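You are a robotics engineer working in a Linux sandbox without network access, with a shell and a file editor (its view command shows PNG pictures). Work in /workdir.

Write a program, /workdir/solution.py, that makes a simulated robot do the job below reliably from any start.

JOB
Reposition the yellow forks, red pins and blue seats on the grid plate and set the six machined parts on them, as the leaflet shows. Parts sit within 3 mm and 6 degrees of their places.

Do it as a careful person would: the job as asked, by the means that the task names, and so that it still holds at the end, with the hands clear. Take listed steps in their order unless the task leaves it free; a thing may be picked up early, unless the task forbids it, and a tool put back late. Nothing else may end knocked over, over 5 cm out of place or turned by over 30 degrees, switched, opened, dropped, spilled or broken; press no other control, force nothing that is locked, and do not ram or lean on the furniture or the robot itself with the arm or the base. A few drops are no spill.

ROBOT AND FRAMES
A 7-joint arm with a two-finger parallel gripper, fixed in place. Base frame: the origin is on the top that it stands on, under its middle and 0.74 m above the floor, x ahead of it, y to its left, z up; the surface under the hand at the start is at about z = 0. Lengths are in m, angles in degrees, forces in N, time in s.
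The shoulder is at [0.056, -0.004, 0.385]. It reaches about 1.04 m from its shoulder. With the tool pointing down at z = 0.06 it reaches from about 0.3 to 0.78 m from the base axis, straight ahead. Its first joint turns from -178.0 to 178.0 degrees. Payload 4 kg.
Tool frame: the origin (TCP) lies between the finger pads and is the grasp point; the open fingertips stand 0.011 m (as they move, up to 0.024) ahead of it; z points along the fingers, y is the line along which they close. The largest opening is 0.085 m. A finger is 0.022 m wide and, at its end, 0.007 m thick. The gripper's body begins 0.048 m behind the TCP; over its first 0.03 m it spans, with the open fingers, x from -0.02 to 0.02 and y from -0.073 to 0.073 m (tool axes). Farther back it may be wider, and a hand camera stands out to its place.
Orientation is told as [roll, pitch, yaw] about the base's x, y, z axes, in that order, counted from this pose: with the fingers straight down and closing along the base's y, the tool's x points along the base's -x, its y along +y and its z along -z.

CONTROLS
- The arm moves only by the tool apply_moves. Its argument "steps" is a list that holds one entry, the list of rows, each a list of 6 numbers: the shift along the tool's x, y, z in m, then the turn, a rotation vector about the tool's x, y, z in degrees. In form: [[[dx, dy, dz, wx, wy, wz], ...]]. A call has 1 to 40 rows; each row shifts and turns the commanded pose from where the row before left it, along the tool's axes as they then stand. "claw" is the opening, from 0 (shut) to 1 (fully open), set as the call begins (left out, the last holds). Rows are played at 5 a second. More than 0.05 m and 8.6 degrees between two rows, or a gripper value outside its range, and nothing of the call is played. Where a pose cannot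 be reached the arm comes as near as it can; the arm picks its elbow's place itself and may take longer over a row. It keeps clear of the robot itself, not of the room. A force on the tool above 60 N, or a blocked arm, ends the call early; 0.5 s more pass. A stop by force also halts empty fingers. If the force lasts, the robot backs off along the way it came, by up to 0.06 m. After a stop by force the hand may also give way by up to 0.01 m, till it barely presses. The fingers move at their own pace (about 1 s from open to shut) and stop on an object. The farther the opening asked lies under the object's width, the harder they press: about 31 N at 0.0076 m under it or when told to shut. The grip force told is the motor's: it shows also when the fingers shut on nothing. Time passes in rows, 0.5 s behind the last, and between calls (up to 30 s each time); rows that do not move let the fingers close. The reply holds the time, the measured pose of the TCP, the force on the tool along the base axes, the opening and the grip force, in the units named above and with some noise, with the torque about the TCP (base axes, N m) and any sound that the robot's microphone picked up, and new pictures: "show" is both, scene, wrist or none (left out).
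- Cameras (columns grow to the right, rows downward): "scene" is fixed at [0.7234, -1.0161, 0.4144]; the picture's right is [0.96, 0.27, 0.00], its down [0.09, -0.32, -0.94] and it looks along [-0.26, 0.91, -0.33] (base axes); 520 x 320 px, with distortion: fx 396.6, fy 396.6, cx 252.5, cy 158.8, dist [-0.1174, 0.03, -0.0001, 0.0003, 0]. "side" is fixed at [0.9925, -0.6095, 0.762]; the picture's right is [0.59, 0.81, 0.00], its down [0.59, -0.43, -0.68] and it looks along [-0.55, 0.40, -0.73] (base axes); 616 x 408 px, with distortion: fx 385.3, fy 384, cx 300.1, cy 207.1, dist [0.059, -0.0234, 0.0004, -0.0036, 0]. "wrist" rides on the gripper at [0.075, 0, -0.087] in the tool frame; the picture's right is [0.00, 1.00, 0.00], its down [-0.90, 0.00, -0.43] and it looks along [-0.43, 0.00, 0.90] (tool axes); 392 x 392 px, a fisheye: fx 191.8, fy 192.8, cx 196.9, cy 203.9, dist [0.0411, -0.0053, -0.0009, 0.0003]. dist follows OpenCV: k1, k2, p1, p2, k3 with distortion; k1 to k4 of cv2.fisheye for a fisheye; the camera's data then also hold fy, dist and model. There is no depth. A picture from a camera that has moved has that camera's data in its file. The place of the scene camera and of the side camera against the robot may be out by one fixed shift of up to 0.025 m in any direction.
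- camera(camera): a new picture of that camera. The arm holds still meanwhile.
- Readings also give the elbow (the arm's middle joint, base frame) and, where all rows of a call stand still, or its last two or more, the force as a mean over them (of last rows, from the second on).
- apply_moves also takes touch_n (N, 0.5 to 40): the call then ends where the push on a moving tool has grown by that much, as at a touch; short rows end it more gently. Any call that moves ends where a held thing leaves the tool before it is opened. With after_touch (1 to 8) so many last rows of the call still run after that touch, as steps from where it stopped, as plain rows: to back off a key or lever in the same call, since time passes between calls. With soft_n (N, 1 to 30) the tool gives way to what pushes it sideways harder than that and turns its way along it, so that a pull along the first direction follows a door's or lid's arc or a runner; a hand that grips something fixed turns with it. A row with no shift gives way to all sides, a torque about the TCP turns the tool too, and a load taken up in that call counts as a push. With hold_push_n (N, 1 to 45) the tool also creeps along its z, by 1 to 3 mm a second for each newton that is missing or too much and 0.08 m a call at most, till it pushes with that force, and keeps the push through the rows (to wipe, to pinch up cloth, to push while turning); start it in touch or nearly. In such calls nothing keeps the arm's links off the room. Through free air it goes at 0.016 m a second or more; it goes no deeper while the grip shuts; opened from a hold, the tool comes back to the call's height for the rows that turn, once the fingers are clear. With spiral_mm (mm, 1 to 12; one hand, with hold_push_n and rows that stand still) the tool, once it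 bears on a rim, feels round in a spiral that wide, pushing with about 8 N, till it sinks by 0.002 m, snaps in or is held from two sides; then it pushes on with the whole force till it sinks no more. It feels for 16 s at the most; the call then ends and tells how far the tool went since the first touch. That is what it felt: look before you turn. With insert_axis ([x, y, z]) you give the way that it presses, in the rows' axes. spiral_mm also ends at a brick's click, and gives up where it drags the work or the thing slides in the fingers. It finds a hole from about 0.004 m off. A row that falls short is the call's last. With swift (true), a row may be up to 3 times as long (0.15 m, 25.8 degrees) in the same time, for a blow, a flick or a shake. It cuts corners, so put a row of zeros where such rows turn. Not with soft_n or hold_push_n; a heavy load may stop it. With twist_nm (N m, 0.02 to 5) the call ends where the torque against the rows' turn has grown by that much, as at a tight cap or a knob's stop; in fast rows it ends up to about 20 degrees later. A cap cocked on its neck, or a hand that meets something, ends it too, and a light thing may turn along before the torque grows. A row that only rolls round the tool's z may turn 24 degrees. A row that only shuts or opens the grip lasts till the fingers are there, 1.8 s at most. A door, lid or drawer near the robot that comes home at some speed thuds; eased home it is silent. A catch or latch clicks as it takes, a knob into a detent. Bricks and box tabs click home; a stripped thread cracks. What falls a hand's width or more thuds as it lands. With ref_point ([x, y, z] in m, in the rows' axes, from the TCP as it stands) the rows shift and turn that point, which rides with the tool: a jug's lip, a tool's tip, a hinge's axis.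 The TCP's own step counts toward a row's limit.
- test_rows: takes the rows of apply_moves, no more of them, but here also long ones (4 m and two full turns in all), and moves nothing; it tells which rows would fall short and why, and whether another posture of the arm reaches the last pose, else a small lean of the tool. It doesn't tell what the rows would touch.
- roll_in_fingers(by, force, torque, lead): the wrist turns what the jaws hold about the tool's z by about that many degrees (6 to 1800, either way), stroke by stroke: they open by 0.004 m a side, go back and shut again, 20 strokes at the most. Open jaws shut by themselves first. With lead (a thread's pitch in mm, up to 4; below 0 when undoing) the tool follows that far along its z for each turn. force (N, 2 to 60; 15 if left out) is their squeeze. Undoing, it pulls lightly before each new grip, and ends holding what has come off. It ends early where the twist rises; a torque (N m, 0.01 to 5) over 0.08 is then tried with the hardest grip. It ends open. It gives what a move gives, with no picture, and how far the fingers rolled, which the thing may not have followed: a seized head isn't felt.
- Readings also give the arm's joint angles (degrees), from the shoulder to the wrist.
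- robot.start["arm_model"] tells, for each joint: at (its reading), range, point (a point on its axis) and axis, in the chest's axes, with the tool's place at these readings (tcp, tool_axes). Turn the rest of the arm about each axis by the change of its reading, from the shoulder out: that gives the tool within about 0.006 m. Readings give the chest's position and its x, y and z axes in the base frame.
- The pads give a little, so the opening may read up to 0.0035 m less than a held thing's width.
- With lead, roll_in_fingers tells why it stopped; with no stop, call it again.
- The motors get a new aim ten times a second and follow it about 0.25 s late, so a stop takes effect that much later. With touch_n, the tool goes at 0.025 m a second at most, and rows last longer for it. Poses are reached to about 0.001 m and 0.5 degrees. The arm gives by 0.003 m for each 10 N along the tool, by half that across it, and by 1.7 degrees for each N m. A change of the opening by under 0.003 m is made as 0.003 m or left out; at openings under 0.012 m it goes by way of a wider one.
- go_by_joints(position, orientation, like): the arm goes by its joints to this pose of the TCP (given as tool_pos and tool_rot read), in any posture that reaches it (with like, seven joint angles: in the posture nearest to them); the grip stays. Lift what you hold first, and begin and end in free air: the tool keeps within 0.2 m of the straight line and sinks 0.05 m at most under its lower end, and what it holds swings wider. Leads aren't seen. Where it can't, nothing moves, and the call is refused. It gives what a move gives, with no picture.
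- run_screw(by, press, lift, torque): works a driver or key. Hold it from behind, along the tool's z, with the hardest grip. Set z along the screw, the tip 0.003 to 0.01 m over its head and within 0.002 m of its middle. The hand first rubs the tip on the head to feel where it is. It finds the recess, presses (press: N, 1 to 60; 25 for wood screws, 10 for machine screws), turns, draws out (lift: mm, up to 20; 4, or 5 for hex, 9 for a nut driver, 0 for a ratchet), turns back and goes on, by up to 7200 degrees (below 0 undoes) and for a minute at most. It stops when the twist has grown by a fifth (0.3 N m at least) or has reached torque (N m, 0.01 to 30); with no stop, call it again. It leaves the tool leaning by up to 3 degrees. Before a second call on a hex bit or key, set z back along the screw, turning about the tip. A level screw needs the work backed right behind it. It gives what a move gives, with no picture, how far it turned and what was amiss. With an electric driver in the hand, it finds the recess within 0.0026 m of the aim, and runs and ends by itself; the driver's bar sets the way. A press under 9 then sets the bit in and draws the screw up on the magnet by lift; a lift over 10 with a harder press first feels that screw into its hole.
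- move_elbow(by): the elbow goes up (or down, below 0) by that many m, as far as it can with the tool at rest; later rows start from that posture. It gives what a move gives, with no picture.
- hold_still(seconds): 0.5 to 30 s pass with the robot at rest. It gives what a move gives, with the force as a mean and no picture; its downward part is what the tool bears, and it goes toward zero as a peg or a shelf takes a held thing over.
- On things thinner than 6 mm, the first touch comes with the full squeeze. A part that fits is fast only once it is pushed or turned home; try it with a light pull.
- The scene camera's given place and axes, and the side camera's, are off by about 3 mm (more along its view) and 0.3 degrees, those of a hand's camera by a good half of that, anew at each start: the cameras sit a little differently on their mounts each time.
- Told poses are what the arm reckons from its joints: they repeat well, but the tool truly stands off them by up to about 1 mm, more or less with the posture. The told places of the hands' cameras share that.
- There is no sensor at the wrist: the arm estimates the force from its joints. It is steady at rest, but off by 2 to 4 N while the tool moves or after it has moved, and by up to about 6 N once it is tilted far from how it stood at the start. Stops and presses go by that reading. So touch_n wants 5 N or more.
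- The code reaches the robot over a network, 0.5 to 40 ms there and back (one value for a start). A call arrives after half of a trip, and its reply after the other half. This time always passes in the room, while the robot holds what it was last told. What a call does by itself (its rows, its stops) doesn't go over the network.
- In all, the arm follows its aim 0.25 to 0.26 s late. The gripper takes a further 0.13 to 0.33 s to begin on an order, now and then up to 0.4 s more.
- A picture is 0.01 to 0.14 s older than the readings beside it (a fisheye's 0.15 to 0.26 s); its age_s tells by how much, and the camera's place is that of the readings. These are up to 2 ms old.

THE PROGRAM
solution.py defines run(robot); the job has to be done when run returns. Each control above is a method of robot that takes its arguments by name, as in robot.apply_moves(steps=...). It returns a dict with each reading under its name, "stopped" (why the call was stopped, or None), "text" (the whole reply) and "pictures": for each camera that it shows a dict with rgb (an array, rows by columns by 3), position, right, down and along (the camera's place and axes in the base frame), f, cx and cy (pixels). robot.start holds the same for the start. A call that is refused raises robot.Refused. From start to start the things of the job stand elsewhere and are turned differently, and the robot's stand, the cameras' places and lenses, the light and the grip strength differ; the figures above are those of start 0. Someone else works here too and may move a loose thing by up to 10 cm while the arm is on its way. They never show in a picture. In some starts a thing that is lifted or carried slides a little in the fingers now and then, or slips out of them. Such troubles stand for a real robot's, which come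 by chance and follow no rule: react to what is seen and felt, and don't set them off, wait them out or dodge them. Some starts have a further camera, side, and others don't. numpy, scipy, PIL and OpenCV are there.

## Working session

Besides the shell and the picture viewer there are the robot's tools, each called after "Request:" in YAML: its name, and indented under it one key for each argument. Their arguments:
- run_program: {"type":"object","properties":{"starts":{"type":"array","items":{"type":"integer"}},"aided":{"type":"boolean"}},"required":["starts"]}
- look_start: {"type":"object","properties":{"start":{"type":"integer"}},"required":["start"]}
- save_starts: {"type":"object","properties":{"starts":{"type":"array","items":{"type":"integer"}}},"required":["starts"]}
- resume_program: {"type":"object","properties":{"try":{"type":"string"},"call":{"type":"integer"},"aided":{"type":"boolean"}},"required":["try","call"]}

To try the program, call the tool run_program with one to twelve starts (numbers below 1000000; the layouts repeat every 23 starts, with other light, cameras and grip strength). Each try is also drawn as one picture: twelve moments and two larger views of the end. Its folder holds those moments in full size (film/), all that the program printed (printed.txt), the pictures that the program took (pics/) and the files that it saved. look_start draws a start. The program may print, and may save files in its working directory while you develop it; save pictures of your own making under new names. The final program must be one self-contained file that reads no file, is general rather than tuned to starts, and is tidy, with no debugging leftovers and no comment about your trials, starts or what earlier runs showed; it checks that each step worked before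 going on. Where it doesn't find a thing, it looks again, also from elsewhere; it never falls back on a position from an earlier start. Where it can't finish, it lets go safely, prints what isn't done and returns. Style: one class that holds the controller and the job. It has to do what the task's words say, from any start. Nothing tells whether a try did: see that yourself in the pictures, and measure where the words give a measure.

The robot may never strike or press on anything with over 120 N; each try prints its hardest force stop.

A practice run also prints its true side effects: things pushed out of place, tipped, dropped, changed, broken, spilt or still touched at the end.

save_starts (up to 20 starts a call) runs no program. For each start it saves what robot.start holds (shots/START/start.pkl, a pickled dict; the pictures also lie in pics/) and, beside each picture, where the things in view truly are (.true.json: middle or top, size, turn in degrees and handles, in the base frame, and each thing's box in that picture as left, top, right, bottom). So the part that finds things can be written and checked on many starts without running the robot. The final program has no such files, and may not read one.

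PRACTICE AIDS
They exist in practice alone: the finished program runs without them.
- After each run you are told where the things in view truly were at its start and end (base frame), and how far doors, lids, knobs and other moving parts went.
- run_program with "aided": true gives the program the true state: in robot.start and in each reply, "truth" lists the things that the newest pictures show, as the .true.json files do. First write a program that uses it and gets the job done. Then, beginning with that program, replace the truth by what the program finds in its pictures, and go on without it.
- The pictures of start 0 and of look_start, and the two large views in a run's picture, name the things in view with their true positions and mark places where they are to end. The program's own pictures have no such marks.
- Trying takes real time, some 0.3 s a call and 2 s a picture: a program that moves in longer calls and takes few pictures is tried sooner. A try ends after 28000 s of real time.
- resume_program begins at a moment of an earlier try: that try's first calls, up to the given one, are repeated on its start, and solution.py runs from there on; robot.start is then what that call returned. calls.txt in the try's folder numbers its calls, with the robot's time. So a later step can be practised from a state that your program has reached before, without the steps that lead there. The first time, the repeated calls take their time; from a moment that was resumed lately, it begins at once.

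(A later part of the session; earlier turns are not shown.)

```bash
cd /workdir && cat src/f_find.py
```

```text
# ---------------------------------------------------------------- finding things

COUNTS = {"fork": 2, "shaft": 1, "seat": 3, "pin": 4, "brass bush": 1, "tie bar": 1, "nylon bush": 1,
          "pillow block": 1, "steel bush": 1}
ROUND = ("pin", "seat", "brass bush", "steel bush", "nylon bush")
LYING = {"fork": [(0, 0), (8, 0), (-8, 0), (-56, 0), (-66, 0), (-90, 0), (56, 0), (66, 0), (113, 0), (0, 90), (0, -90)],
         "pin": [(0, 0), (90, 0)], "seat": [(0, 0), (43, 0), (90, 0), (180, 0)], "shaft": [(0, 0)],
         "pillow block": [(0, 0), (90, 0), (180, 0), (0, 125)], "tie bar": [(0, 0), (90, 0)],
         **{bush: [(0, 0), (84, 0), (180, 0)] for bush in ROUND[2:]}}
STABLE = {"fork": [(-90, 0), (113, 0)], "pin": [(90, 0)], "seat": [(90, 0)], "shaft": [(0, 0)], "tie bar": [(0, 0)],
          "pillow block": [(0, 0), (90, 0)], **dict.fromkeys(ROUND[2:], [(0, 0), (84, 0)])}
PEGGED, SHANK = ("fork", "pin", "seat"), 13 * MM
LEAFLET_WIDTH, LEAFLET_HEIGHT, LEAFLET_SLOPE = 0.42, 0.27, 2.0
BENCH = np.array([[-0.68, -0.41], [0.68, 0.40]])


def make_thing(kind, shape, T, quality=0.0, merit=0.0):
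    """A thing at a pose.  lead tells how sure it is which of its ends is which."""
    return Record(kind=kind, shape=shape, T=T, quality=quality, merit=merit, lead=1.0)


def white_balance(views, plate):
    """The colour cast of the camera, from the grey plate."""
    points = carry(plate, HOLES[:23] + [PITCH / 2, 0, 0])
    colours = np.concatenate([sample(v.rgb.astype(np.float32), project(v, points))[in_sight(v, points)] for v in views])
    return np.exp(np.median(np.log(colours + 4) - np.log(colours + 4).mean(1, keepdims=True), 0))


def find_leaflet(views, plate):
    """The pose of the middle of the leaflet's foot: the line where the bench stops showing."""
    along = np.arange(-0.4, 0.4, 4 * MM)
    behind = np.arange(0.135, 0.32, MM)
    best, foot = -1, None
    for angle in np.arange(-9, 9.1, 0.75):
        frame = plate @ pose(turn(Z, angle), -PLATE_TOP * Z)
        grid = carry(frame, level_grid(along, behind, 0))
        bench = np.max([sample(v.maps["bench"] * v.usable, project(v, grid)) for v in views], 0)
        step = (bench[:-8] + bench[2:-6] - bench[6:-2] - bench[8:]) / 2
        fit = cv2.blur(step, (round(LEAFLET_WIDTH / (4 * MM)), 1), borderType=cv2.BORDER_CONSTANT)
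        _, top, _, (i, j) = cv2.minMaxLoc(fit)
        if top > best:
            best, foot = top, frame @ pose(p=[along[i], behind[j + 4], 0])
    return foot if best > 0.3 else None


def wall_heights(points, plate, leaflet):
    """How high the leaflet and the bench's back stand over the points."""
    local = carry(inverse(leaflet), points)
    lean = np.minimum(local[..., 1] * LEAFLET_SLOPE + 6 * MM, LEAFLET_HEIGHT)
    under = (abs(local[..., 0]) < LEAFLET_WIDTH / 2 + 8 * MM) & (local[..., 1] > -MM)
    return np.where(carry(inverse(plate), points)[..., 1] > BENCH[1, 1], 1.0, lean * under).astype(np.float32)


def weigh(view, plate, leaflet):
    """Adds to the view, for each colour, what each pixel says for a thing being there and how much it counts."""
    view.plate, pixels = plate, np.mgrid[:view.rgb.shape[1], :view.rgb.shape[0]].T
    ground = on_level(view, pixels, 0)
    low, top = (carry(inverse(plate), p)[..., :2] for p in (ground, on_level(view, pixels, PLATE_TOP)))
    over = [np.all(abs(p) < PLATE_HALF + 4 * MM, -1) for p in (low, top)]
    face = np.all(abs(top) < PLATE_HALF - 24 * MM, -1)
    hole = np.linalg.norm((top + HOLES[0, :2] + PITCH / 2) % PITCH - PITCH / 2, axis=-1) < 11 * MM
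    bench = np.all((low > BENCH[0]) & (low < BENCH[1]), -1) & (wall_heights(ground, plate, leaflet) == 0)
    bench &= ~over[0] & ~over[1] & (stand_distance(ground) > 0.01)
    grey = view.image.mean(2)
    bare = face & ~hole & (view.usable * view.maps["metal"] > 0.5)
    filled = np.clip(np.where(bare, grey, local_mean(grey, bare, 10)), 0, 255).astype(np.uint8)
    usual = np.where(face, cv2.medianBlur(filled, 51), local_mean(grey, view.maps["bench"], 25))
    level = view.level = np.log((grey + 6) / (usual + 6))
    odd = np.where(face, soft(abs(level), 0.15, 0.15), 1) * view.maps["metal"]
    counts = view.usable * (bench + 0.6 * (face & ~hole))
    corner = np.linalg.norm(top - RED_CORNER[:2], axis=-1) < 22 * MM
    says = {"red": (view.maps["red"], view.usable * ~corner), "blue": (view.maps["blue"], view.usable),
            "yellow": (view.maps["yellow"], view.usable), "brass": (view.maps["brass"], view.usable),
            "black": (odd * (1 - soft(level, -0.35, 0.3)), counts), "metal": (odd * soft(level, -0.6, 0.3), counts)}
    view.evidence = {colour: np.dstack([share * weight, weight]).astype(np.float32) for colour, (share, weight) in says.items()}


def colour_share(views, colour, points):
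    """How much the views agree that the points have the colour."""
    total = np.zeros(points.shape[:-1] + (2,), np.float32) + [0.04, 0.2]
    for view in views:
        near = 0.1 / np.sum((points - view.T[:3, 3]) ** 2, -1, keepdims=True)
        total += sample(view.evidence[colour], project(view, points)) * np.minimum(near, 3)
    return total[..., 0] / total[..., 1]


def colour_spots(views, colour, middle, reach):
    """Places within reach of a point where something of the colour seems to be."""
    xs, ys = (np.arange(m - reach, m + reach, 5 * MM) for m in middle[:2])
    share = np.max([colour_share(views, colour, level_grid(xs, ys, z)) for z in (0.012, 0.025, 0.038, 0.055)], 0)
    share = cv2.GaussianBlur(share, (0, 0), 1.2)
    peak = (share == cv2.dilate(share, np.ones((9, 9), np.uint8))) & (share > 0.3)
    return level_grid(xs, ys, 0)[peak][np.argsort(-share[peak])[:14]]


def up_in(kind, roll, pitch):
    """Which way is up in the frame of a thing that lies so, with all the ways that come to the same."""
    return symmetries(kind, 1)[:, :3, :3] @ (turn(Y, pitch) @ turn(X, roll))[2]


def leanings(kind):
    """Rolls and pitches, evenly spread, that come near to every way in which the thing could be propped up."""
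    lies = list(LYING[kind])
    ups = np.concatenate([up_in(kind, *lie) for lie in lies])
    for pitch, roll in itertools.product(sorted(range(-90, 91, 6), key=abs), range(0, 360, 6)):
        up = (turn(Y, pitch) @ turn(X, roll))[2]
        if angle_between(ups, up).min() > 19:
            lies.append((roll, pitch))
            ups = np.r_[ups, up_in(kind, roll, pitch)]
    return lies


def resting(kind, shape, lies):
    """The thing at the origin in each of these ways and at every heading, with points in it and round it."""
    ways = []
    for roll, pitch in lies:
        R = turn(Y, pitch) @ turn(X, roll)
        at = shape.skin @ R.T
        T = pose(R, -np.r_[(R @ shape.middle)[:2], at[:, 2].min()])
        at, inner = carry(T, shape.skin), carry(T, shape.inner)
        if shape.colour == "metal":
            inner = np.array([[*p[:2], at[np.hypot(*(at - p)[:, :2].T) < 6 * MM, 2].max() - MM] for p in inner])
        ring = np.c_[arc(0, 0, 1, 0, 360, 25)[:-1], np.zeros(24)]
        outer = at[np.argmax(at @ ring.T, 0)] + ring * 6 * MM
        level = roll % 180 == pitch == 0
        spins = pose(turn(Z, np.arange(0, 360 if kind == "fork" or not level else 1 if kind in ROUND else 180, 15)))
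        usual = roll == pitch == 0 or kind == "fork" and pitch == 0 or kind in ("pin", "seat") and roll == 90
        ways.append(Record(T=spins @ T, inner=carry(spins, inner), outer=carry(spins, outer),
                           upright=roll == pitch == 0, odd=0 if usual else 0.12))
    return ways


def guesses(kind, shape, views, spot, plate, propped):
    """The likeliest poses of the thing near a spot, going by colour alone."""
    cell, size = 3 * MM, 2 * np.linalg.norm(shape.skin - shape.middle, axis=1).max()
    slack = int(max(np.ptp(shape.skin, axis=0).max() * 0.3, 12 * MM) / cell)
    half = slack + int((size / 2 + 12 * MM) / cell)
    side = np.arange(-half, half + 1) * cell
    volume = np.stack([colour_share(views, shape.colour, level_grid(side, side, z * cell) + spot)
                       for z in range(int((size + PLATE_TOP) / cell) + 3)])
    strides = np.array([1, len(side), len(side) ** 2])
    shifts = level_grid(*[np.arange(-slack, slack + 1)] * 2, 0).reshape(-1, 3)
    local = abs(carry(inverse(plate), spot + shifts * cell)[:, :2]) - PLATE_HALF
    on_plate = local.max(1) < 0
    found = []
    for way in shape.leanings if propped else shape.ways:
        for level in (0, PLATE_TOP, PLATE_TOP - SHANK)[:2 + (way.upright and kind in PEGGED)]:
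            places = shifts[on_plate if level else local.max(1) > -0.02 * (propped or kind == "fork")]
            if len(places):
                starts = (places + [half, half, 0]).astype(int) @ strides
                inner, outer = (volume.ravel()[starts[:, None, None] + np.round((p + level * Z) / cell).astype(int) @ strides]
                                .mean(2) for p in (way.inner, way.outer))
                score = inner - 0.6 * outer - way.odd
                i, j = np.unravel_index(np.argmax(score), score.shape)
                found.append((score[i, j], shifted(way.T[j], spot + places[i] * cell + level * Z)))
    return sorted(found, key=lambda f: -f[0])


def best_views(views, point, count=3):
    """The views that show a point best."""
    seeing = [v for v in views if sample(v.usable, project(v, point[None]))[0] > 0.5]
    return sorted(seeing, key=lambda v: np.linalg.norm(v.T[:3, 3] - point) ** 2 / (v.T[2, 3] - point[2]))[:count]


def overlap(shape, T, other):
    """Whether a thing at the pose T would be inside another."""
    return depth_in(other.shape, carry(inverse(other.T) @ T, shape.skin)).max() > 3 * MM or \
        np.linalg.norm(carry(T, shape.middle) - carry(other.T, other.shape.middle)) < 15 * MM


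def mean_shift(shape, A, B):
    """How far, on the whole, a thing moves from one pose to another."""
    return np.linalg.norm(carry(A, shape.skin) - carry(B, shape.skin), axis=1).mean()


def turned_round(shape, T):
    """The pose of a round thing that lies or leans with its ends the other way round."""
    middle = pose(p=carry(T, shape.inner.mean(0) * Z))
    return middle @ pose(turn(Z if abs(T[2, 2]) < 0.2 else np.cross(T[:3, 2], Z), 180)) @ inverse(middle) @ T


def seen_on(shape, T, points, views, value):
    """The mean, over the views, of value(view) at those of the thing's points that show."""
    points = carry(T, points)
    values = np.concatenate([sample(value(v).astype(np.float32), project(v, points))
                             [in_sight(v, points) & ~hidden(shape, T, points, v.T[:3, 3])] for v in views])
    return values.sum() / (len(values) + 5)


def right_stuff(thing, views):
    """What speaks for a bush being of its kind: nylon is white, steel mirrors the bench."""
    if thing.kind not in ("nylon bush", "steel bush"):
        return 0.0
    wall, ends = (np.concatenate([np.c_[disc(r), np.full(36, z)] for z in heights]) * MM
                  for r, heights in ((14, (10, 18)), (11, (0, 38.6))))
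    white = (seen_on(thing.shape, thing.T, wall, views, lambda v: soft(v.maps["metal"] + v.level, 0.2, 0.8) - 0.5)
             + seen_on(thing.shape, thing.T, ends, views, lambda v: soft(v.level, 0.35, 0.3) - 0.5))
    return white * (0.4 if thing.kind == "nylon bush" else -0.4)


def settled(kind, shape, T):
    """The pose near T in which the thing rests squarely on the bench, on the plate or in a hole, or None."""
    ups = np.concatenate([up_in(kind, *lie) for lie in (STABLE[kind] + [(0, 0)] if kind == "fork" else LYING[kind])])
    up = T[:3, :3] @ ups[np.argmax(ups @ T[2, :3])]
    middle = pose(p=carry(T, shape.middle))
    T = middle @ pose(turn(np.cross(up, Z), angle_between(up, Z))) @ inverse(middle) @ T
    levels = [0, PLATE_TOP]
    if kind in PEGGED and T[2, 2] > 0.9:
        levels = [PLATE_TOP - SHANK] + levels * (kind != "fork")
    gaps = np.array(levels) - carry(T, shape.edges[:, 0])[:, 2].min()
    gap = gaps[np.argmin(abs(gaps))]
    return shifted(T, gap * Z) if angle_between(up, Z) < (5 if kind == "fork" else 12) and abs(gap) < 3.5 * MM else None


def fitted(kind, shape, T, views, reach=4, others=()):
    """The thing as it lies near the pose T, with the merit of its edges and details."""
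    tilt = 8 if kind == "fork" else 2
    T, quality = fit_pose(shape, T, views, (5, 5, 1, tilt, tilt, 10), reach=reach, others=others)
    square = settled(kind, shape, T)
    if square is not None:
        square, fit = fit_pose(shape, square, views, (3, 3, 0.02, 0.02, 0.02, 3), reach=2, others=others)
        if fit > quality - (0.15 if kind == "fork" else 0.3):
            T, quality = square, max(fit, quality)
    ends = seen_on(shape, T, shape.bare[::12], views, lambda v: v.maps["metal"] - v.maps[shape.colour])
    return make_thing(kind, shape, T, quality, quality + ends / 4)


def steel_seen(thing, view):
    """By how much (cm2) the steel outweighs the rest where the view should show the thing's bare ends."""
    points, eye = carry(thing.T, thing.shape.bare), view.T[:3, 3]
    points = points[in_sight(view, points) & ~hidden(thing.shape, thing.T, points, eye)]
    size = 1.2 * MM * view.f[0] / np.linalg.norm(eye - thing.T[:3, 3])
    pixels = np.unique(np.round(project(view, points) / size), axis=0) * size
    return (2 * sample(view.maps["metal"], pixels) - 1).sum() * 0.12 ** 2


def fitted_either_way(kind, shape, T, views, reach, others, lead=0.0):
    """As fitted, but a round thing that lies or leans is also tried with its ends the other way round.

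    lead is how far earlier views favoured the present way.
    """
    fit = fitted(kind, shape, T, views, reach, others)
    if kind in ROUND and abs(fit.T[2, 2]) < 0.96:
        rival = fitted(kind, shape, turned_round(shape, fit.T), views, reach, others)
        gain = fit.merit - rival.merit + 0.7 * np.mean([steel_seen(fit, v) - steel_seen(rival, v) for v in views])
        lead += gain * min(0.17 / np.linalg.norm((views[0].T - fit.T)[:3, 3]), 1)
        fit = fit if lead >= 0 else rival
        fit.lead = min(abs(lead), 1)
    return fit


def candidates(kind, shape, views, spot, plate, others, propped=False):
    """What the thing's pose may be near a spot, if it lies in a usual way or if it is propped up anyhow."""
    views = best_views(views, spot + 0.025 * Z, 4)
    options = guesses(kind, shape, views, spot, plate, propped) if views else []
    found = []
    for score, T in options[:8 if propped or kind == "fork" else 3]:
        if score > max(0.25, options[0][0] - 0.22):
            if propped:
                T = fit_pose(shape, T, views[:3], (5, 5, 3, 10, 10, 10), others=others)[0]
            fit = fitted_either_way(kind, shape, T, views[:3], 4 if len(views) > 1 else 6, others)
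            fit.colour = score + right_stuff(fit, views[:3]) - 0.08 * propped
            found += [fit] * (fit.quality > (0.42 if propped else 0.3))
    return found


def recognise(shapes, wanted, known, views, plate, leaflet, middle, reach):
    """Finds the wanted things (a list of kinds) within reach of a point, apart from the known ones."""
    found = []
    for kinds in (("pin", "seat", "fork"), ("shaft",), ("brass bush",), ("tie bar", "pillow block"), ROUND[3:]):
        options = []
        for kind in sorted(set(kinds) & set(wanted)):
            for spot in colour_spots(views, shapes[kind].colour, middle, reach):
                taken = any(np.hypot(*(carry(t.T, t.shape.inner) - spot)[:, :2].T).min() < 12 * MM for t in known + found)
                if not taken and wall_heights(spot, plate, leaflet) < 0.02:
                    others = [(t.shape, t.T) for t in known if np.linalg.norm(t.T[:3, 3] - spot) < 0.1]
                    for propped in (False, True)[:1 + (len(wanted) < 5)]:
                        options += candidates(kind, shapes[kind], views, spot, plate, others, propped)
        for option in sorted(options, key=lambda o: -o.merit - o.colour):
            needed = sum(t.kind == option.kind for t in found) < wanted.count(option.kind)
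            if needed and option.merit + option.colour > 0.8 \
                    and not any(overlap(option.shape, option.T, t) for t in known + found):
                found.append(option)
    return found
```

```bash
cd /workdir && cat src/g_arm.py src/h_plan.py
```

```text
# ---------------------------------------------------------------- arm and hand

SHOULDER = np.array([0.06, 0.0, 0.3848])
UPPER_ARM, ELBOW_OFFSET, FOREARM, WRIST_TO_TCP = 0.4208, 0.0118, 0.3144, 0.3095
HALF_TURN = np.diag([-1.0, -1.0, 1.0])
MAX_OPENING, FAR = 85 * MM, 0.8
SLANTS = np.array([turn(Z, way) @ turn(Y, lean) @ turn(Z, spin) @ DOWN for lean in (0, 18, 34, 48)
                   for way in range(0, 360 if lean else 1, 30) for spin in range(0, 360, 30)])


def forward(q):
    """Tool pose, elbow and wrist for joint angles."""
    upper_arm = turn(Z, q[..., 0]) @ turn(Y, q[..., 1])
    forearm = upper_arm @ turn(Z, -q[..., 2]) @ turn(Y, q[..., 3])
    elbow = SHOULDER + upper_arm @ [0, -ELBOW_OFFSET, UPPER_ARM]
    wrist = elbow + forearm @ [0, ELBOW_OFFSET, FOREARM]
    R = forearm @ turn(Z, -q[..., 4]) @ turn(Y, q[..., 5]) @ turn(Z, -q[..., 6]) @ HALF_TURN
    return pose(R, wrist + WRIST_TO_TCP * R[..., 2]), elbow, wrist


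def postures(T):
    """The two elbow-up postures (n x 2 x 7) for tool poses, and how strained each is."""
    T = T.reshape(-1, 4, 4)
    w = T[:, :3, 3] - WRIST_TO_TCP * T[:, :3, 2] - SHOULDER
    cosine = (np.sum(w * w, 1) - UPPER_ARM ** 2 - FOREARM ** 2) / (2 * UPPER_ARM * FOREARM)
    bend = np.arccos(np.clip(cosine, -1, 1))
    out = np.hypot(w[:, 0], w[:, 1])
    lean = np.arctan2(out, w[:, 2]) - np.arctan2(FOREARM * np.sin(bend), UPPER_ARM + FOREARM * np.cos(bend))
    M = turn(Y, -np.degrees(lean + bend)) @ turn(Z, -heading(w)) @ T[:, :3, :3] @ HALF_TURN
    q = np.degrees(np.stack([np.arctan2(w[:, 1], w[:, 0]), lean, 0 * bend, bend, -np.arctan2(M[:, 1, 2], M[:, 0, 2]),
                             np.arccos(np.clip(M[:, 2, 2], -1, 1)), -np.arctan2(M[:, 2, 1], -M[:, 2, 0])], 1))
    q = np.stack([q, wrap(q * [1, 1, 1, 1, 1, -1, 1] + [0, 0, 0, 0, 180, 0, 180])], 1)
    a = abs(q)
    spare = np.min([150 - a[..., 0], 120 - a[..., 1], a[..., 3] - 12, 142 - a[..., 3],
                    167 - a[..., 4], 113 - a[..., 5], 167 - a[..., 6]], 0)
    strain = np.clip(1 - spare / 15, 0, 1) + 0.8 * np.clip(1 - a[..., 5] / 22, 0, 1)
    return q, np.where((spare > 0) & (out > 0.12)[:, None], strain, np.inf)


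def tip_reach(width):
    """How far the fingertips stand ahead of the TCP at an opening."""
    return 11 * MM + 0.95 * (np.sqrt(0.0571 ** 2 - (width / 2 - 0.0049) ** 2) - 0.043)


def hand_boxes(width):
    """The hand as boxes in the tool frame: two corners and a spacing for points on it."""
    w, tip = width / 2 / MM, tip_reach(width) / MM
    finger = [((-11, w, tip - 6), (11, w + 7.5, tip), 6), ((-11, w, tip - 38), (11, w + 13.5, tip - 6), 8),
              ((-19, w + 2, -50), (19, w + 32, tip - 36), 10), ((-19, 0, -100), (19, max(w + 31, 68), -48), 12)]
    mirrored = [((a[0], -b[1], a[2]), (b[0], -a[1], b[2]), s) for a, b, s in finger]
    body = [((-34, -34, -165), (34, 34, -100), 14), ((-56, -17, -127), (38, 17, -86), 14),
            ((63, -16, -122), (97, 16, -85), 12), ((36, -46, -172), (81, 46, -136), 16)]
    return [(np.array(a) * MM, np.array(b) * MM, s * MM) for a, b, s in finger + mirrored + body]


@functools.lru_cache(64)
def hand_points(width, boxes=range(12)):
    """Points all over the hand's surface."""
    points = []
    for low, high, spacing in (hand_boxes(width)[k] for k in boxes):
        axes = [np.linspace(a, b, int(np.ceil((b - a) / spacing)) + 1) for a, b in zip(low, high)]
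        cells = np.stack(np.meshgrid(*axes), -1).reshape(-1, 3)
        points.append(cells[np.any(np.isclose(cells, low) | np.isclose(cells, high), 1)])
    return np.concatenate(points)


def behind_box(eye, points, low, high):
    """Whether the line from the eye to each point passes through a box."""
    way = points - eye
    way = np.where(abs(way) < 1e-9, 1e-9, way)
    a, b = (low - eye) / way, (high - eye) / way
    enter, leave = np.minimum(a, b).max(-1), np.maximum(a, b).min(-1)
    return (enter < leave) & (enter < 1) & (leave > 0)


# ---------------------------------------------------------------- the room

PLATFORM = np.array([[-0.09, -0.135, 0.068], [0.125, 0.235, 0.1]])
COLUMNS = [((0, 0), 0.115, 0.07), ((-0.05, 0.185), 0.035, 2.0), (SHOULDER[:2], 0.06, 0.45)]
STAND_BOXES = [PLATFORM] + [np.array([[x - r, y - r, 0.07], [x + r, y + r, top]]) for (x, y), r, top in COLUMNS[1:]]
CELL, MAP_CORNER, MAP_SIZE = 2 * MM, np.array([-0.5, -1.0]), (1000, 900)
MARGINS, FLOOR_GAP = np.array([2, 5, 10, 24]) * MM, 1.2 * MM


def stand_distance(points):
    """How far the points are from the robot's own stand."""
    gap = np.linalg.norm(np.maximum(np.maximum(PLATFORM[0] - points, points - PLATFORM[1]), 0), axis=-1)
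    for middle, radius, top in COLUMNS:
        aside = np.hypot(points[..., 0] - middle[0], points[..., 1] - middle[1]) - radius
        gap = np.minimum(gap, np.maximum(aside, points[..., 2] - top))
    return gap


def map_cells(points):
    cells = ((points[..., :2] - MAP_CORNER) / CELL + 0.5).astype(np.int32)
    return np.clip(cells[..., 1], 0, MAP_SIZE[0] - 1), np.clip(cells[..., 0], 0, MAP_SIZE[1] - 1)


def map_grid(z=0.0):
    return level_grid(*[MAP_CORNER[k] + CELL * np.arange(MAP_SIZE[1 - k]) for k in (0, 1)], z)


def widened(heights, by):
    if by > 6 * CELL:
        coarse = cv2.dilate(heights, np.ones((4, 4), np.uint8), anchor=(0, 0))[::4, ::4]
        return np.kron(widened(coarse, by / 4) if by <= 24 * CELL else widened(widened(coarse, by / 8), by / 8),
                       np.ones((4, 4), np.float32))
    return cv2.dilate(heights, cv2.getStructuringElement(cv2.MORPH_ELLIPSE, (2 * round(by / CELL) + 1,) * 2))


def make_room(floor, walls, solids):
    """Height maps of all that is in the way, with growing margins round it."""
    tops = walls.copy()
    for points in solids:
        np.maximum.at(tops, map_cells(points), points[:, 2].astype(np.float32))
    tops[tops <= 0] = -1
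    layers = [np.maximum(widened(floor, min(m, 4 * MM)) + FLOOR_GAP, widened(tops, m) + m) for m in MARGINS[:3]]
    both = np.maximum(tops, floor)
    return Record(floor=floor, tops=both, layers=np.stack(layers, -1).astype(np.float32),
                  transit=widened(both, MARGINS[3]) + MARGINS[3], arm=widened(both, 0.056) + 0.05)


def crowding(room, points):
    """How tightly sets of points (n x m x 3) pass what is in the way: 0 if freely, inf if not at all."""
    under = (room.layers[map_cells(points)] > points[..., 2:]).any(1)
    cost = np.where(under[:, 0], np.inf, under[:, 1] * 1.5 + under[:, 2] * 0.5)
    near = np.isfinite(cost) & (points[..., 0].min(1) < PLATFORM[1, 0] + 0.03)
    gap = stand_distance(points[near]).min(1, initial=1)
    cost[near] += np.where(gap < 5 * MM, np.inf, 2 * np.clip(1 - gap / 0.025, 0, 1))
    return cost


def arm_clear(room, q):
    """Whether the arm's links, in each posture, keep off the room and the stand."""
    T, elbow, wrist = forward(q)
    flange = carry(T, [0, 0, -0.19])
    points = np.concatenate([np.linspace(a, b, 5, axis=-2) for a, b in ((elbow, wrist), (wrist, flange))], -2)
    return ((room.arm[map_cells(points)] < points[..., 2]) & (stand_distance(points) > 0.06)).all(-1)


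def way_clear(room, qa, qb, points):
    """Whether the hand's points and the arm pass freely as the joints go from qa to qb."""
    q = np.linspace(qa, qb, 2 + int(abs(qb - qa).max() / 2.5))
    at = carry(forward(q)[0], points)
    return bool(np.all(np.maximum(room.transit[map_cells(at)], 0.045) < at[..., 2]) and stand_distance(at).min() > 0.02
                and arm_clear(room, q).all())


def ways_off(T, room, points):
    """Free postures that the hand gets to from a pose by rising, straight or aslant.

    Each comes with a cost, and with whether the joints have room to spare all the way.
    """
    lifts, fine = np.array([0, 0.025, 0.05, 0.08, 0.12, 0.16, 0.21, 0.27, 0.34]), np.arange(0.008, 0.34, 0.008)
    found = []
    for slant in (0, 0.6, -0.6) + (-2,) * bool(np.hypot(*T[:2, 3]) > FAR):
        way = Z + slant * unit(T[:3, 3] * [1, 1, 0])
        tight = crowding(room, carry(shifted(T, fine[:, None] * way), points))
        blocked = (np.isinf(tight) | (tight > max(tight[0], 1)) & (slant < -1)) & (slant != 0)
        tops = shifted(T, lifts[:, None] * way)
        q, strain = postures(tops)
        # What is dropped from high up and far out may bounce out of reach.
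        costs = lifts * (5 + 60 * np.maximum(np.hypot(*tops[:, :2, 3].T) - FAR, 0)) + 1.2 * (slant != 0)
        for k, w in itertools.product(range(np.sum(lifts < fine[blocked].min(initial=1))), (0, 1)):
            if (k == 0 or np.isfinite(strain[k, w]) or 25 < q[k, w, 3] < 144) and abs(q[k, w] - q[0, w]).max() < 100 \
                    and (k or not slant) and way_clear(room, q[k, w], q[k, w], points):
                found.append((costs[k] + min(strain[:k + 1, w].max(), 1), q[k, w], np.isfinite(strain[:k + 1, w]).all()))
    return found


def find_route(room, points, starts, ends):
    """Postures that lead from one of the starts to one of the ends (each with a cost), clear of everything."""
    pairs = sorted(((abs(b - a).max() / 60 + first + second, a, b) for first, a in starts for second, b in ends),
                   key=lambda pair: pair[0])
    for _, a, b in pairs[:60] + pairs[60::5]:
        if way_clear(room, a, b, points):
            return [a, b]
    for (_, a, b), swing in itertools.product(pairs[::len(pairs) // 25 + 1], (0, -25, 25, -50, 50)):
        via = np.array([(a[0] + b[0]) / 2 + swing, 15, 0, 85, *(a[4:] + b[4:]) / 2])
        if way_clear(room, a, via, points) and way_clear(room, via, b, points):
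            return [a, via, b]
    return None


# ---------------------------------------------------------------- choosing grips
# Faces to grip (mm): closing direction, width, middle, half the contact's size
# along one direction in the pads' plane and across it, and a cost.

FACES = {"fork": [(s * X, 68, (0, 15.2, 47), Z, 21, 6.5, 0) for s in (1, -1)]
         + [(s * Y, 13.7, (0, 15.2, 44), Z, 8, 30, 0) for s in (1, -1)]
         + [(s * Y, 13.7, (x, 15.2, 56), Z, 16, 10, 1) for s in (1, -1) for x in (-22, 22)]
         + [(s * X, 80, (0, 4.2, 17.6), Y, 17, 4.5, 3) for s in (1, -1)],
         "pin": [(Y, 23.7, (0, 0, 20.6), Z, 7.4, 0, 0)] + [(s * Z, 46.5, (0, 0, 23.5), X, 2, 2, 3) for s in (1, -1)],
         "seat": [(Y, 37.8, (0, 0, 24), Z, 11, 0, 0)],
         "shaft": [(Y, 27.7, (0, 0, 0), X, 34, 0, 0), (Z, 24, (0, 0, 0), X, 34, 6.5, 0),
                   (Y, 27.7, (22, 0, 0), X, 12, 0, 1), (Z, 24, (22, 0, 0), X, 12, 6.5, 1)],
         "pillow block": [(Y, 32, (0, 0, 26), Z, 17, 18, 0), (X, 36, (0, 0, 24), Z, 10, 15, 0)],
         "tie bar": [(Y, 21.8, (0, 0, 7.5), X, 34, 7, 0), (Z, 15, (0, 0, 7.5), X, 34, 10, 0),
                     (Y, 21.8, (32, 0, 7.5), X, 20, 7, 1), (Z, 15, (32, 0, 7.5), X, 20, 10, 1)],
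         **dict.fromkeys(ROUND[2:], [(Y, 34, (0, 0, 34.1), Z, 4.4, 0, 0), (Y, 28, (0, 0, 15), Z, 14, 0, 2)]
                         + [(s * Z, 38.6, (0, 0, 19.3), X, 9, 9, 2) for s in (1, -1)])}
BACK_OFF, DRAG, REGRIP_COST = 55 * MM, 36 * MM, 3.0
ROOM_TO_OPEN, LEAST_ROOM = 10 * MM, 4.5 * MM


def make_grips(kind, shape):
    """All sound grips on the thing: the tool's pose in its frame, the width and a cost.

    Grips that differ only by a shift of the pads are one family.
    """
    holds, widths, costs, families = [], [], [], []
    for number, (closing, width, middle, along, long, wide, extra) in enumerate(FACES[kind]):
        width, middle, step = width * MM, np.array(middle) * MM, 4 if extra else 2 if kind in ROUND else 3
        patch = level_grid(np.linspace(-long, long, 21), np.linspace(-wide, wide, 5), 0).reshape(-1, 3) * MM
        patch = middle + patch @ [along, np.cross(closing, along), closing]
        R = turn(closing, np.arange(0, 360, 7.5)) @ np.stack([np.cross(closing, along), closing, along], 1)
        tip, side = tip_reach(width), 12 if wide or long > 10 else 8
        offsets = level_grid(np.arange(-side, side + 1, step), np.arange(-6, 22, step), 0)[..., [0, 2, 1]] * MM - tip * Z
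        hold = pose(R[:, None, None], middle + np.einsum("aij,dxj->adxi", R, offsets))
        at = carry(inverse(hold), patch)
        share = soft(np.minimum(11 * MM - abs(at[..., 0]), 18 * MM - abs(at[..., 2] - tip + 18 * MM)), 0.5 * MM, MM) + 1e-9
        centre = np.average(at, -2, np.broadcast_to(share[..., None], at.shape))
        firm = np.average(np.linalg.norm(at - centre[..., None, :], axis=-1), -1, share) * (share.sum(-1) > 4)
        firm = np.minimum(firm / min(firm.max(), 5.5 * MM), 1)
        margin = np.minimum(14 * MM - abs(centre[..., 0]), tip - centre[..., 2])
        lever = np.linalg.norm((carry(inverse(hold), shape.inner.mean(0)) - centre)[..., ::2], axis=-1)
        cost = 3 * (1 - firm) + 1.5 * np.clip(1 - margin / (12 * MM), 0, 1) + lever / 0.05 + extra
        sound = (firm > 0.45) & (margin > 3 * MM)
        sound[sound] = touch(shape, hold[sound], swept_hand(min(width + ROOM_TO_OPEN, MAX_OPENING))) < -2 * MM
        cost[~sound] = np.inf
        sound[:, 1:] &= cost[:, 1:] < np.minimum.accumulate(cost, 1)[:, :-1] - 0.02
        holds.append(hold[sound]), costs.append(cost[sound]), widths.append(np.full(sound.sum(), width))
        families.append(np.nonzero(sound)[0] + number * len(R))
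    hold, width, cost, family = map(np.concatenate, (holds, widths, costs, families))
    _, family = np.unique(family, return_inverse=True)
    heads = [np.argmin(np.where(family == f, cost, np.inf)) for f in range(family.max() + 1)]
    return Record(hold=hold, width=width, cost=cost, family=family, heads=hold[heads])


def swept_hand(width):
    """Points on the inner side of the open hand, at its place and on the way there."""
    points = hand_points(width, range(8))
    points = points[(abs(points[:, 1]) < width / 2 + 8 * MM) & (points[:, 2] > -55 * MM)]
    return np.concatenate([points, points[points[:, 2] > 0] - 0.03 * Z])


def touch(shape, tools, points):
    """How deep the hand's points reach into the thing, for tool poses in its frame."""
    return depth_in(shape, carry(tools, points)).max(1, initial=-1)


def symmetries(kind, step=15):
    """The turns that leave the thing looking the same."""
    if kind in ROUND:
        return pose(turn(Z, np.arange(0, 360, step)))
    if kind == "fork":
        return np.eye(4)[None]
    rolls = pose(turn(X, np.arange(0, 360, 60) if kind == "shaft" else np.zeros(1)))
    if kind == "tie bar":
        rolls = np.array([np.eye(4), pose(turn(X, 180), 15 * MM * Z)])
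    return np.concatenate([rolls, pose(turn(Z, 180)) @ rolls])


def make_station(thing, T, room, bans, hand=None):
    """A pose of the thing, with a first estimate of what each grip costs there.

    Where the thing is picked up (hand is then the hand's present pose, and
    grips like it are preferred) the fingers may come in barely open, or askew
    if it lies loose, since they turn it as they close.  Grips like a ban are barred.
    """
    grips, same = thing.shape.grips, symmetries(thing.kind)
    if thing.kind in ROUND and abs(T[2, 2]) < 0.98:
        same = pose(turn(Z, np.degrees(np.arctan2(T[2, 1], T[2, 0])))) @ same
    styles = [(0, ROOM_TO_OPEN, 0)] + [(0, LEAST_ROOM, 2.5)] * (hand is not None)
    under = room.floor[map_cells(carry(T, thing.shape.inner))]
    if hand is not None and under.max() == 0 and thing.kind not in ROUND:
        styles += [(skew, ROOM_TO_OPEN + abs(skew) * 0.8 * MM, abs(skew) / 8) for skew in (-12, 12, -24, 24)]
    middle = pose(p=carry(T, thing.shape.middle))
    poses = np.concatenate([middle @ pose(turn(Z, skew)) @ inverse(middle) @ T @ same for skew, _, _ in styles])
    askew, slack, extra = np.repeat(styles, len(same), 0).T
    tools = (poses @ grips.heads[:, None]).reshape(-1, 4, 4)
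    lean = angle_between(tools[:, :3, 2], -Z)
    cost = (lean / 50) ** 2 + 2 * tools[:, 2, 1] ** 2 + np.tile(extra, len(grips.heads))
    cost += np.where(lean < 80, postures(tools @ pose(p=15 * MM * Z))[1].min(1), np.inf) * 0.5
    if hand is not None:
        cost += 0.7 * np.minimum(twist(tools, hand) / 15, 1)
    for ban in bans:
        cost[(np.linalg.norm(tools[:, :3, 3] - ban[:3, 3], axis=1) < 0.04) & (twist(tools, ban) < 12)] = np.inf
    cost = cost.reshape(-1, len(poses))[grips.family]
    up = np.einsum("ek,gkj->jge", poses[:, 2], grips.hold)
    tips = up[3] + up[2] * tip_reach(grips.width)[:, None] - 11 * MM * abs(up[0]) - grips.width[:, None] / 2 * abs(up[1])
    cost[tips < under.min() + FLOOR_GAP] = np.inf
    return Record(T=T, place=None, poses=poses, askew=askew, slack=slack, room=room, cost=cost, best=cost.min(1),
                  checked=~np.isfinite(cost))


def in_the_hand(T):
    """The station of a thing that is held already."""
    return Record(poses=T[None], slack=np.zeros(1), cost=np.zeros((1, 1)), best=np.zeros(1), checked=np.ones((1, 1), bool))


def check_grips(thing, station, g, e):
    """Adds to the costs of some grips what it takes to get the hand there and away."""
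    grips, room = thing.shape.grips, station.room
    for width, slack in set(zip(grips.width[g], station.slack[e])):
        some = (grips.width[g] == width) & (station.slack[e] == slack)
        tools, opening = station.poses[e[some]] @ grips.hold[g[some]], min(width + slack, MAX_OPENING)
        q = postures(tools)[0]
        strain = np.max([postures(end)[1] for end in (tools, tools @ pose(p=-BACK_OFF * Z), shifted(tools, 0.05 * Z))], 0)
        strain = np.where(arm_clear(room, q), strain, np.inf).min(1)
        cost = np.where(np.isfinite(strain), 0.0, np.inf)
        hand = np.r_[hand_points(opening), hand_points(width, (0, 4))]
        for points in (hand[::7], hand, hand - 0.4 * BACK_OFF * Z, hand - BACK_OFF * Z):
            free = np.isfinite(cost)
            cost[free] = np.maximum(cost[free], crowding(room, carry(tools[free], points)))
        if slack > ROOM_TO_OPEN:
            free = np.nonzero(np.isfinite(cost))[0]
            turned = carry(station.poses[e[some][free]], thing.shape.skin)
            cost[free[(touch(thing.shape, inverse(station.T) @ tools[free], swept_hand(opening)) > -2 * MM)
                      | (room.tops[map_cells(turned)] > turned[..., 2] + 3 * MM).any(1)]] = np.inf
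        station.cost[g[some], e[some]] += cost + 0.5 * strain
    station.checked[g, e] = True
    tried = np.zeros((len(grips.heads), len(station.poses)))
    np.add.at(tried, (grips.family[g], e), np.where(np.isfinite(station.cost[g, e]), 0.01, 0.05))
    station.cost += tried[grips.family] * ~station.checked
    station.best = station.cost.min(1)


def cheapest_way(thing, start, stops, ends, patience=150):
    """The best series of moves from the start, by at most two stops, to one of the ends.

    Gives its cost and its first move, or (inf, None).
    """
    grips = thing.shape.grips
    stations = [start, *stops, *ends]
    first_end = 1 + len(stops)

    def leg_costs(k):
        usable = np.nonzero(np.isfinite(stations[k].best))[0]
        return np.min(np.array([s.best[usable] for s in stations]) + (stations[k].best + grips.cost)[usable], 1, initial=np.inf)

    legs = np.array([leg_costs(k) for k in range(len(stations))])
    for _ in range(patience):
        ways = [((0, k), legs[0, k]) for k in range(first_end, len(stations))]
        if stops:
            last = legs[:first_end, first_end:].argmin(1) + first_end
            rest = legs[np.arange(first_end), last][1:] + REGRIP_COST
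            k = np.argmin(legs[0, 1:first_end] + rest)
            ways.append(((0, k + 1, last[k + 1]), legs[0, k + 1] + rest[k]))
            both = legs[0, 1:first_end, None] + REGRIP_COST + legs[1:first_end, 1:first_end] + rest
            j, k = np.unravel_index(np.argmin(both), both.shape)
            ways.append(((0, j + 1, k + 1, last[k + 1]), both[j, k]))
        way, total = min(ways, key=lambda w: w[1], default=(None, np.inf))
        if not np.isfinite(total):
            break
        plan, changed = [], set()
        for a, b in zip(way, way[1:]):
            both = stations[a].best + stations[b].best + grips.cost
            g = np.argmin(both)
            plan.append((stations[a], g, stations[b]))
            for k in (a, b):
                s = stations[k]
                if not s.checked[g, np.argmin(s.cost[g])]:
                    usable = np.nonzero(np.isfinite(both))[0]
                    usable = usable[np.isfinite(s.best[usable])]
                    whole = np.where(s.checked[usable], np.inf, s.cost[usable] + (both[usable] - s.best[usable])[:, None])
                    top = np.argsort(whole, axis=None)[:min(120, np.isfinite(whole).sum())]
                    check_grips(thing, s, usable[top // whole.shape[1]], top % whole.shape[1])
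                    changed.add(k)
        if not changed:
            a, g, b = plan[0]
            i, j = np.argmin(a.cost[g]), np.argmin(b.cost[g])
            return total, Record(pick=a.poses[i] @ grips.hold[g], hold=grips.hold[g], width=grips.width[g],
                                 opening=min(grips.width[g] + a.slack[i], MAX_OPENING), goal=b.poses[j], place=b.place)
        for k in changed:
            legs[k] = legs[:, k] = leg_costs(k)
    return np.inf, None


# ---------------------------------------------------------------- the leaflet's steps
# Each place: what goes there, between which holes, its heading on the plate,
# the height of its origin over the plate and how far it slides home (mm).

STEPS = [[("fork", "A3 A4", -90, -13, 13), ("fork", "C3 C4", 90, -13, 13)],
         [("pin", hole, 0, -13, 13) for hole in ("A1", "B1", "C1", "D2")],
         [("seat", hole, 0, -12.7, 13) for hole in ("E4", "F3", "G4")],
         [("pillow block", "A1 B1", 0, 16, 19)], [("tie bar", "C1 D2", 45, 16, 19)],
         [("shaft", "A3 C4", 0, 45.8, 24)],
         [("brass bush", "E4", 0, 12.7, 11)], [("steel bush", "F3", 0, 12.7, 11)], [("nylon bush", "G4", 0, 12.7, 11)]]


def make_place(kind, holes, yaw, height, depth):
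    middle = np.mean([HOLES[HOLE_NAMES.index(name)] for name in holes.split()], 0)
    return Record(kind=kind, holes=holes.split(), on_plate=pose(turn(Z, yaw), middle + height * MM * Z), depth=depth * MM)


def hole_places(kind):
    """Every place in the plate's holes that a fork, a pin or a seat could take."""
    if kind != "fork":
        return [make_place(kind, name, 0, -13, 13) for name in HOLE_NAMES] * (kind in PEGGED)
    return [make_place(kind, f"{a} {b}", heading(q - p) + flip, -13, 13)
            for (a, p), (b, q) in itertools.combinations(zip(HOLE_NAMES, HOLES), 2)
            if np.linalg.norm(q - p) < 1.01 * PITCH for flip in (0, 180)]


def clearance(room, plate, level=0.0):
    """For each cell of the map, how far off the bench's edges, the stand and all above the level are."""
    grid = map_grid(0.07)
    local = carry(inverse(plate), grid)[..., :2]
    free = (room.tops <= level) & np.all((local > BENCH[0] + 0.03) & (local < BENCH[1]), -1) & (stand_distance(grid) > 0.03)
    return cv2.distanceTransform(free.astype(np.uint8), cv2.DIST_L2, 5) * CELL


def free_spots(room, plate, count, keep_off=()):
    """Roomy places on the bench that the hand reaches well, away from some points."""
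    grid, gap = map_grid()[::4, ::4], clearance(room, plate)[::4, ::4]
    merit = np.minimum(gap, 0.13) - 0.35 * abs(np.linalg.norm(grid, axis=-1) - 0.5) - (gap < 0.075)
    merit -= 0.006 * np.maximum(abs(heading(grid - SHOULDER)) - 65, 0)
    for point in keep_off:
        merit -= 0.2 * (np.linalg.norm(grid - point, axis=-1) < 0.16)
    spots = []
    while len(spots) < count and merit.max() > -0.5:
        spots.append(grid[np.unravel_index(np.argmax(merit), merit.shape)])
        merit -= np.linalg.norm(grid - spots[-1], axis=-1) < 0.14
    return spots


def plan_drag(thing, room, plate):
    """The tool's pose with the shut fingertips on the thing's back, and a shift that gains the thing room."""
    solid, skin = carry(thing.T, thing.shape.solid), carry(thing.T, thing.shape.skin)
    back = solid[solid[:, 2] > solid[:, 2].max() - 1.5 * MM].mean(0)
    gap = np.minimum(clearance(room, plate, skin[:, 2].min() + 5 * MM), 0.04)
    shifts = turn(Z, np.arange(0, 360, 15)) @ X * DRAG
    gaps = gap[map_cells(skin + np.multiply.outer([0.2, 0.5, 1], shifts)[:, :, None])]
    gains = (gaps.mean(2) + gaps.min(2)).sum(0) - 0.01 * np.linalg.norm(back + shifts, axis=1)
    hand = hand_points(0.0)
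    for by in shifts[np.argsort(-gains)[:6]]:
        R = np.tile(SLANTS, (3, 1, 1))
        aside = np.repeat([-0.15, 0, 0.15], len(SLANTS))
        tools = pose(R, back - R[:, :, 2] * tip_reach(0) + aside[:, None] * by)
        tools[:, 2, 3] += back[2] - MM - carry(tools, hand)[..., 2].min(1)
        cost = angle_between(R[:, :, 2], -Z) / 15 + 3 * aside - 0.5 * abs(R[:, :, 0] @ unit(by))
        for shift in (0.03 * Z, 0 * by, by / 2, by):
            q, strain = postures(shifted(tools, shift))
            cost += (np.where(arm_clear(room, q), strain, np.inf).min(1) + crowding(room, carry(shifted(tools, shift), hand))) / 3
        if np.isfinite(cost).any():
            return tools[np.argmin(cost)], by
    return None, None
```

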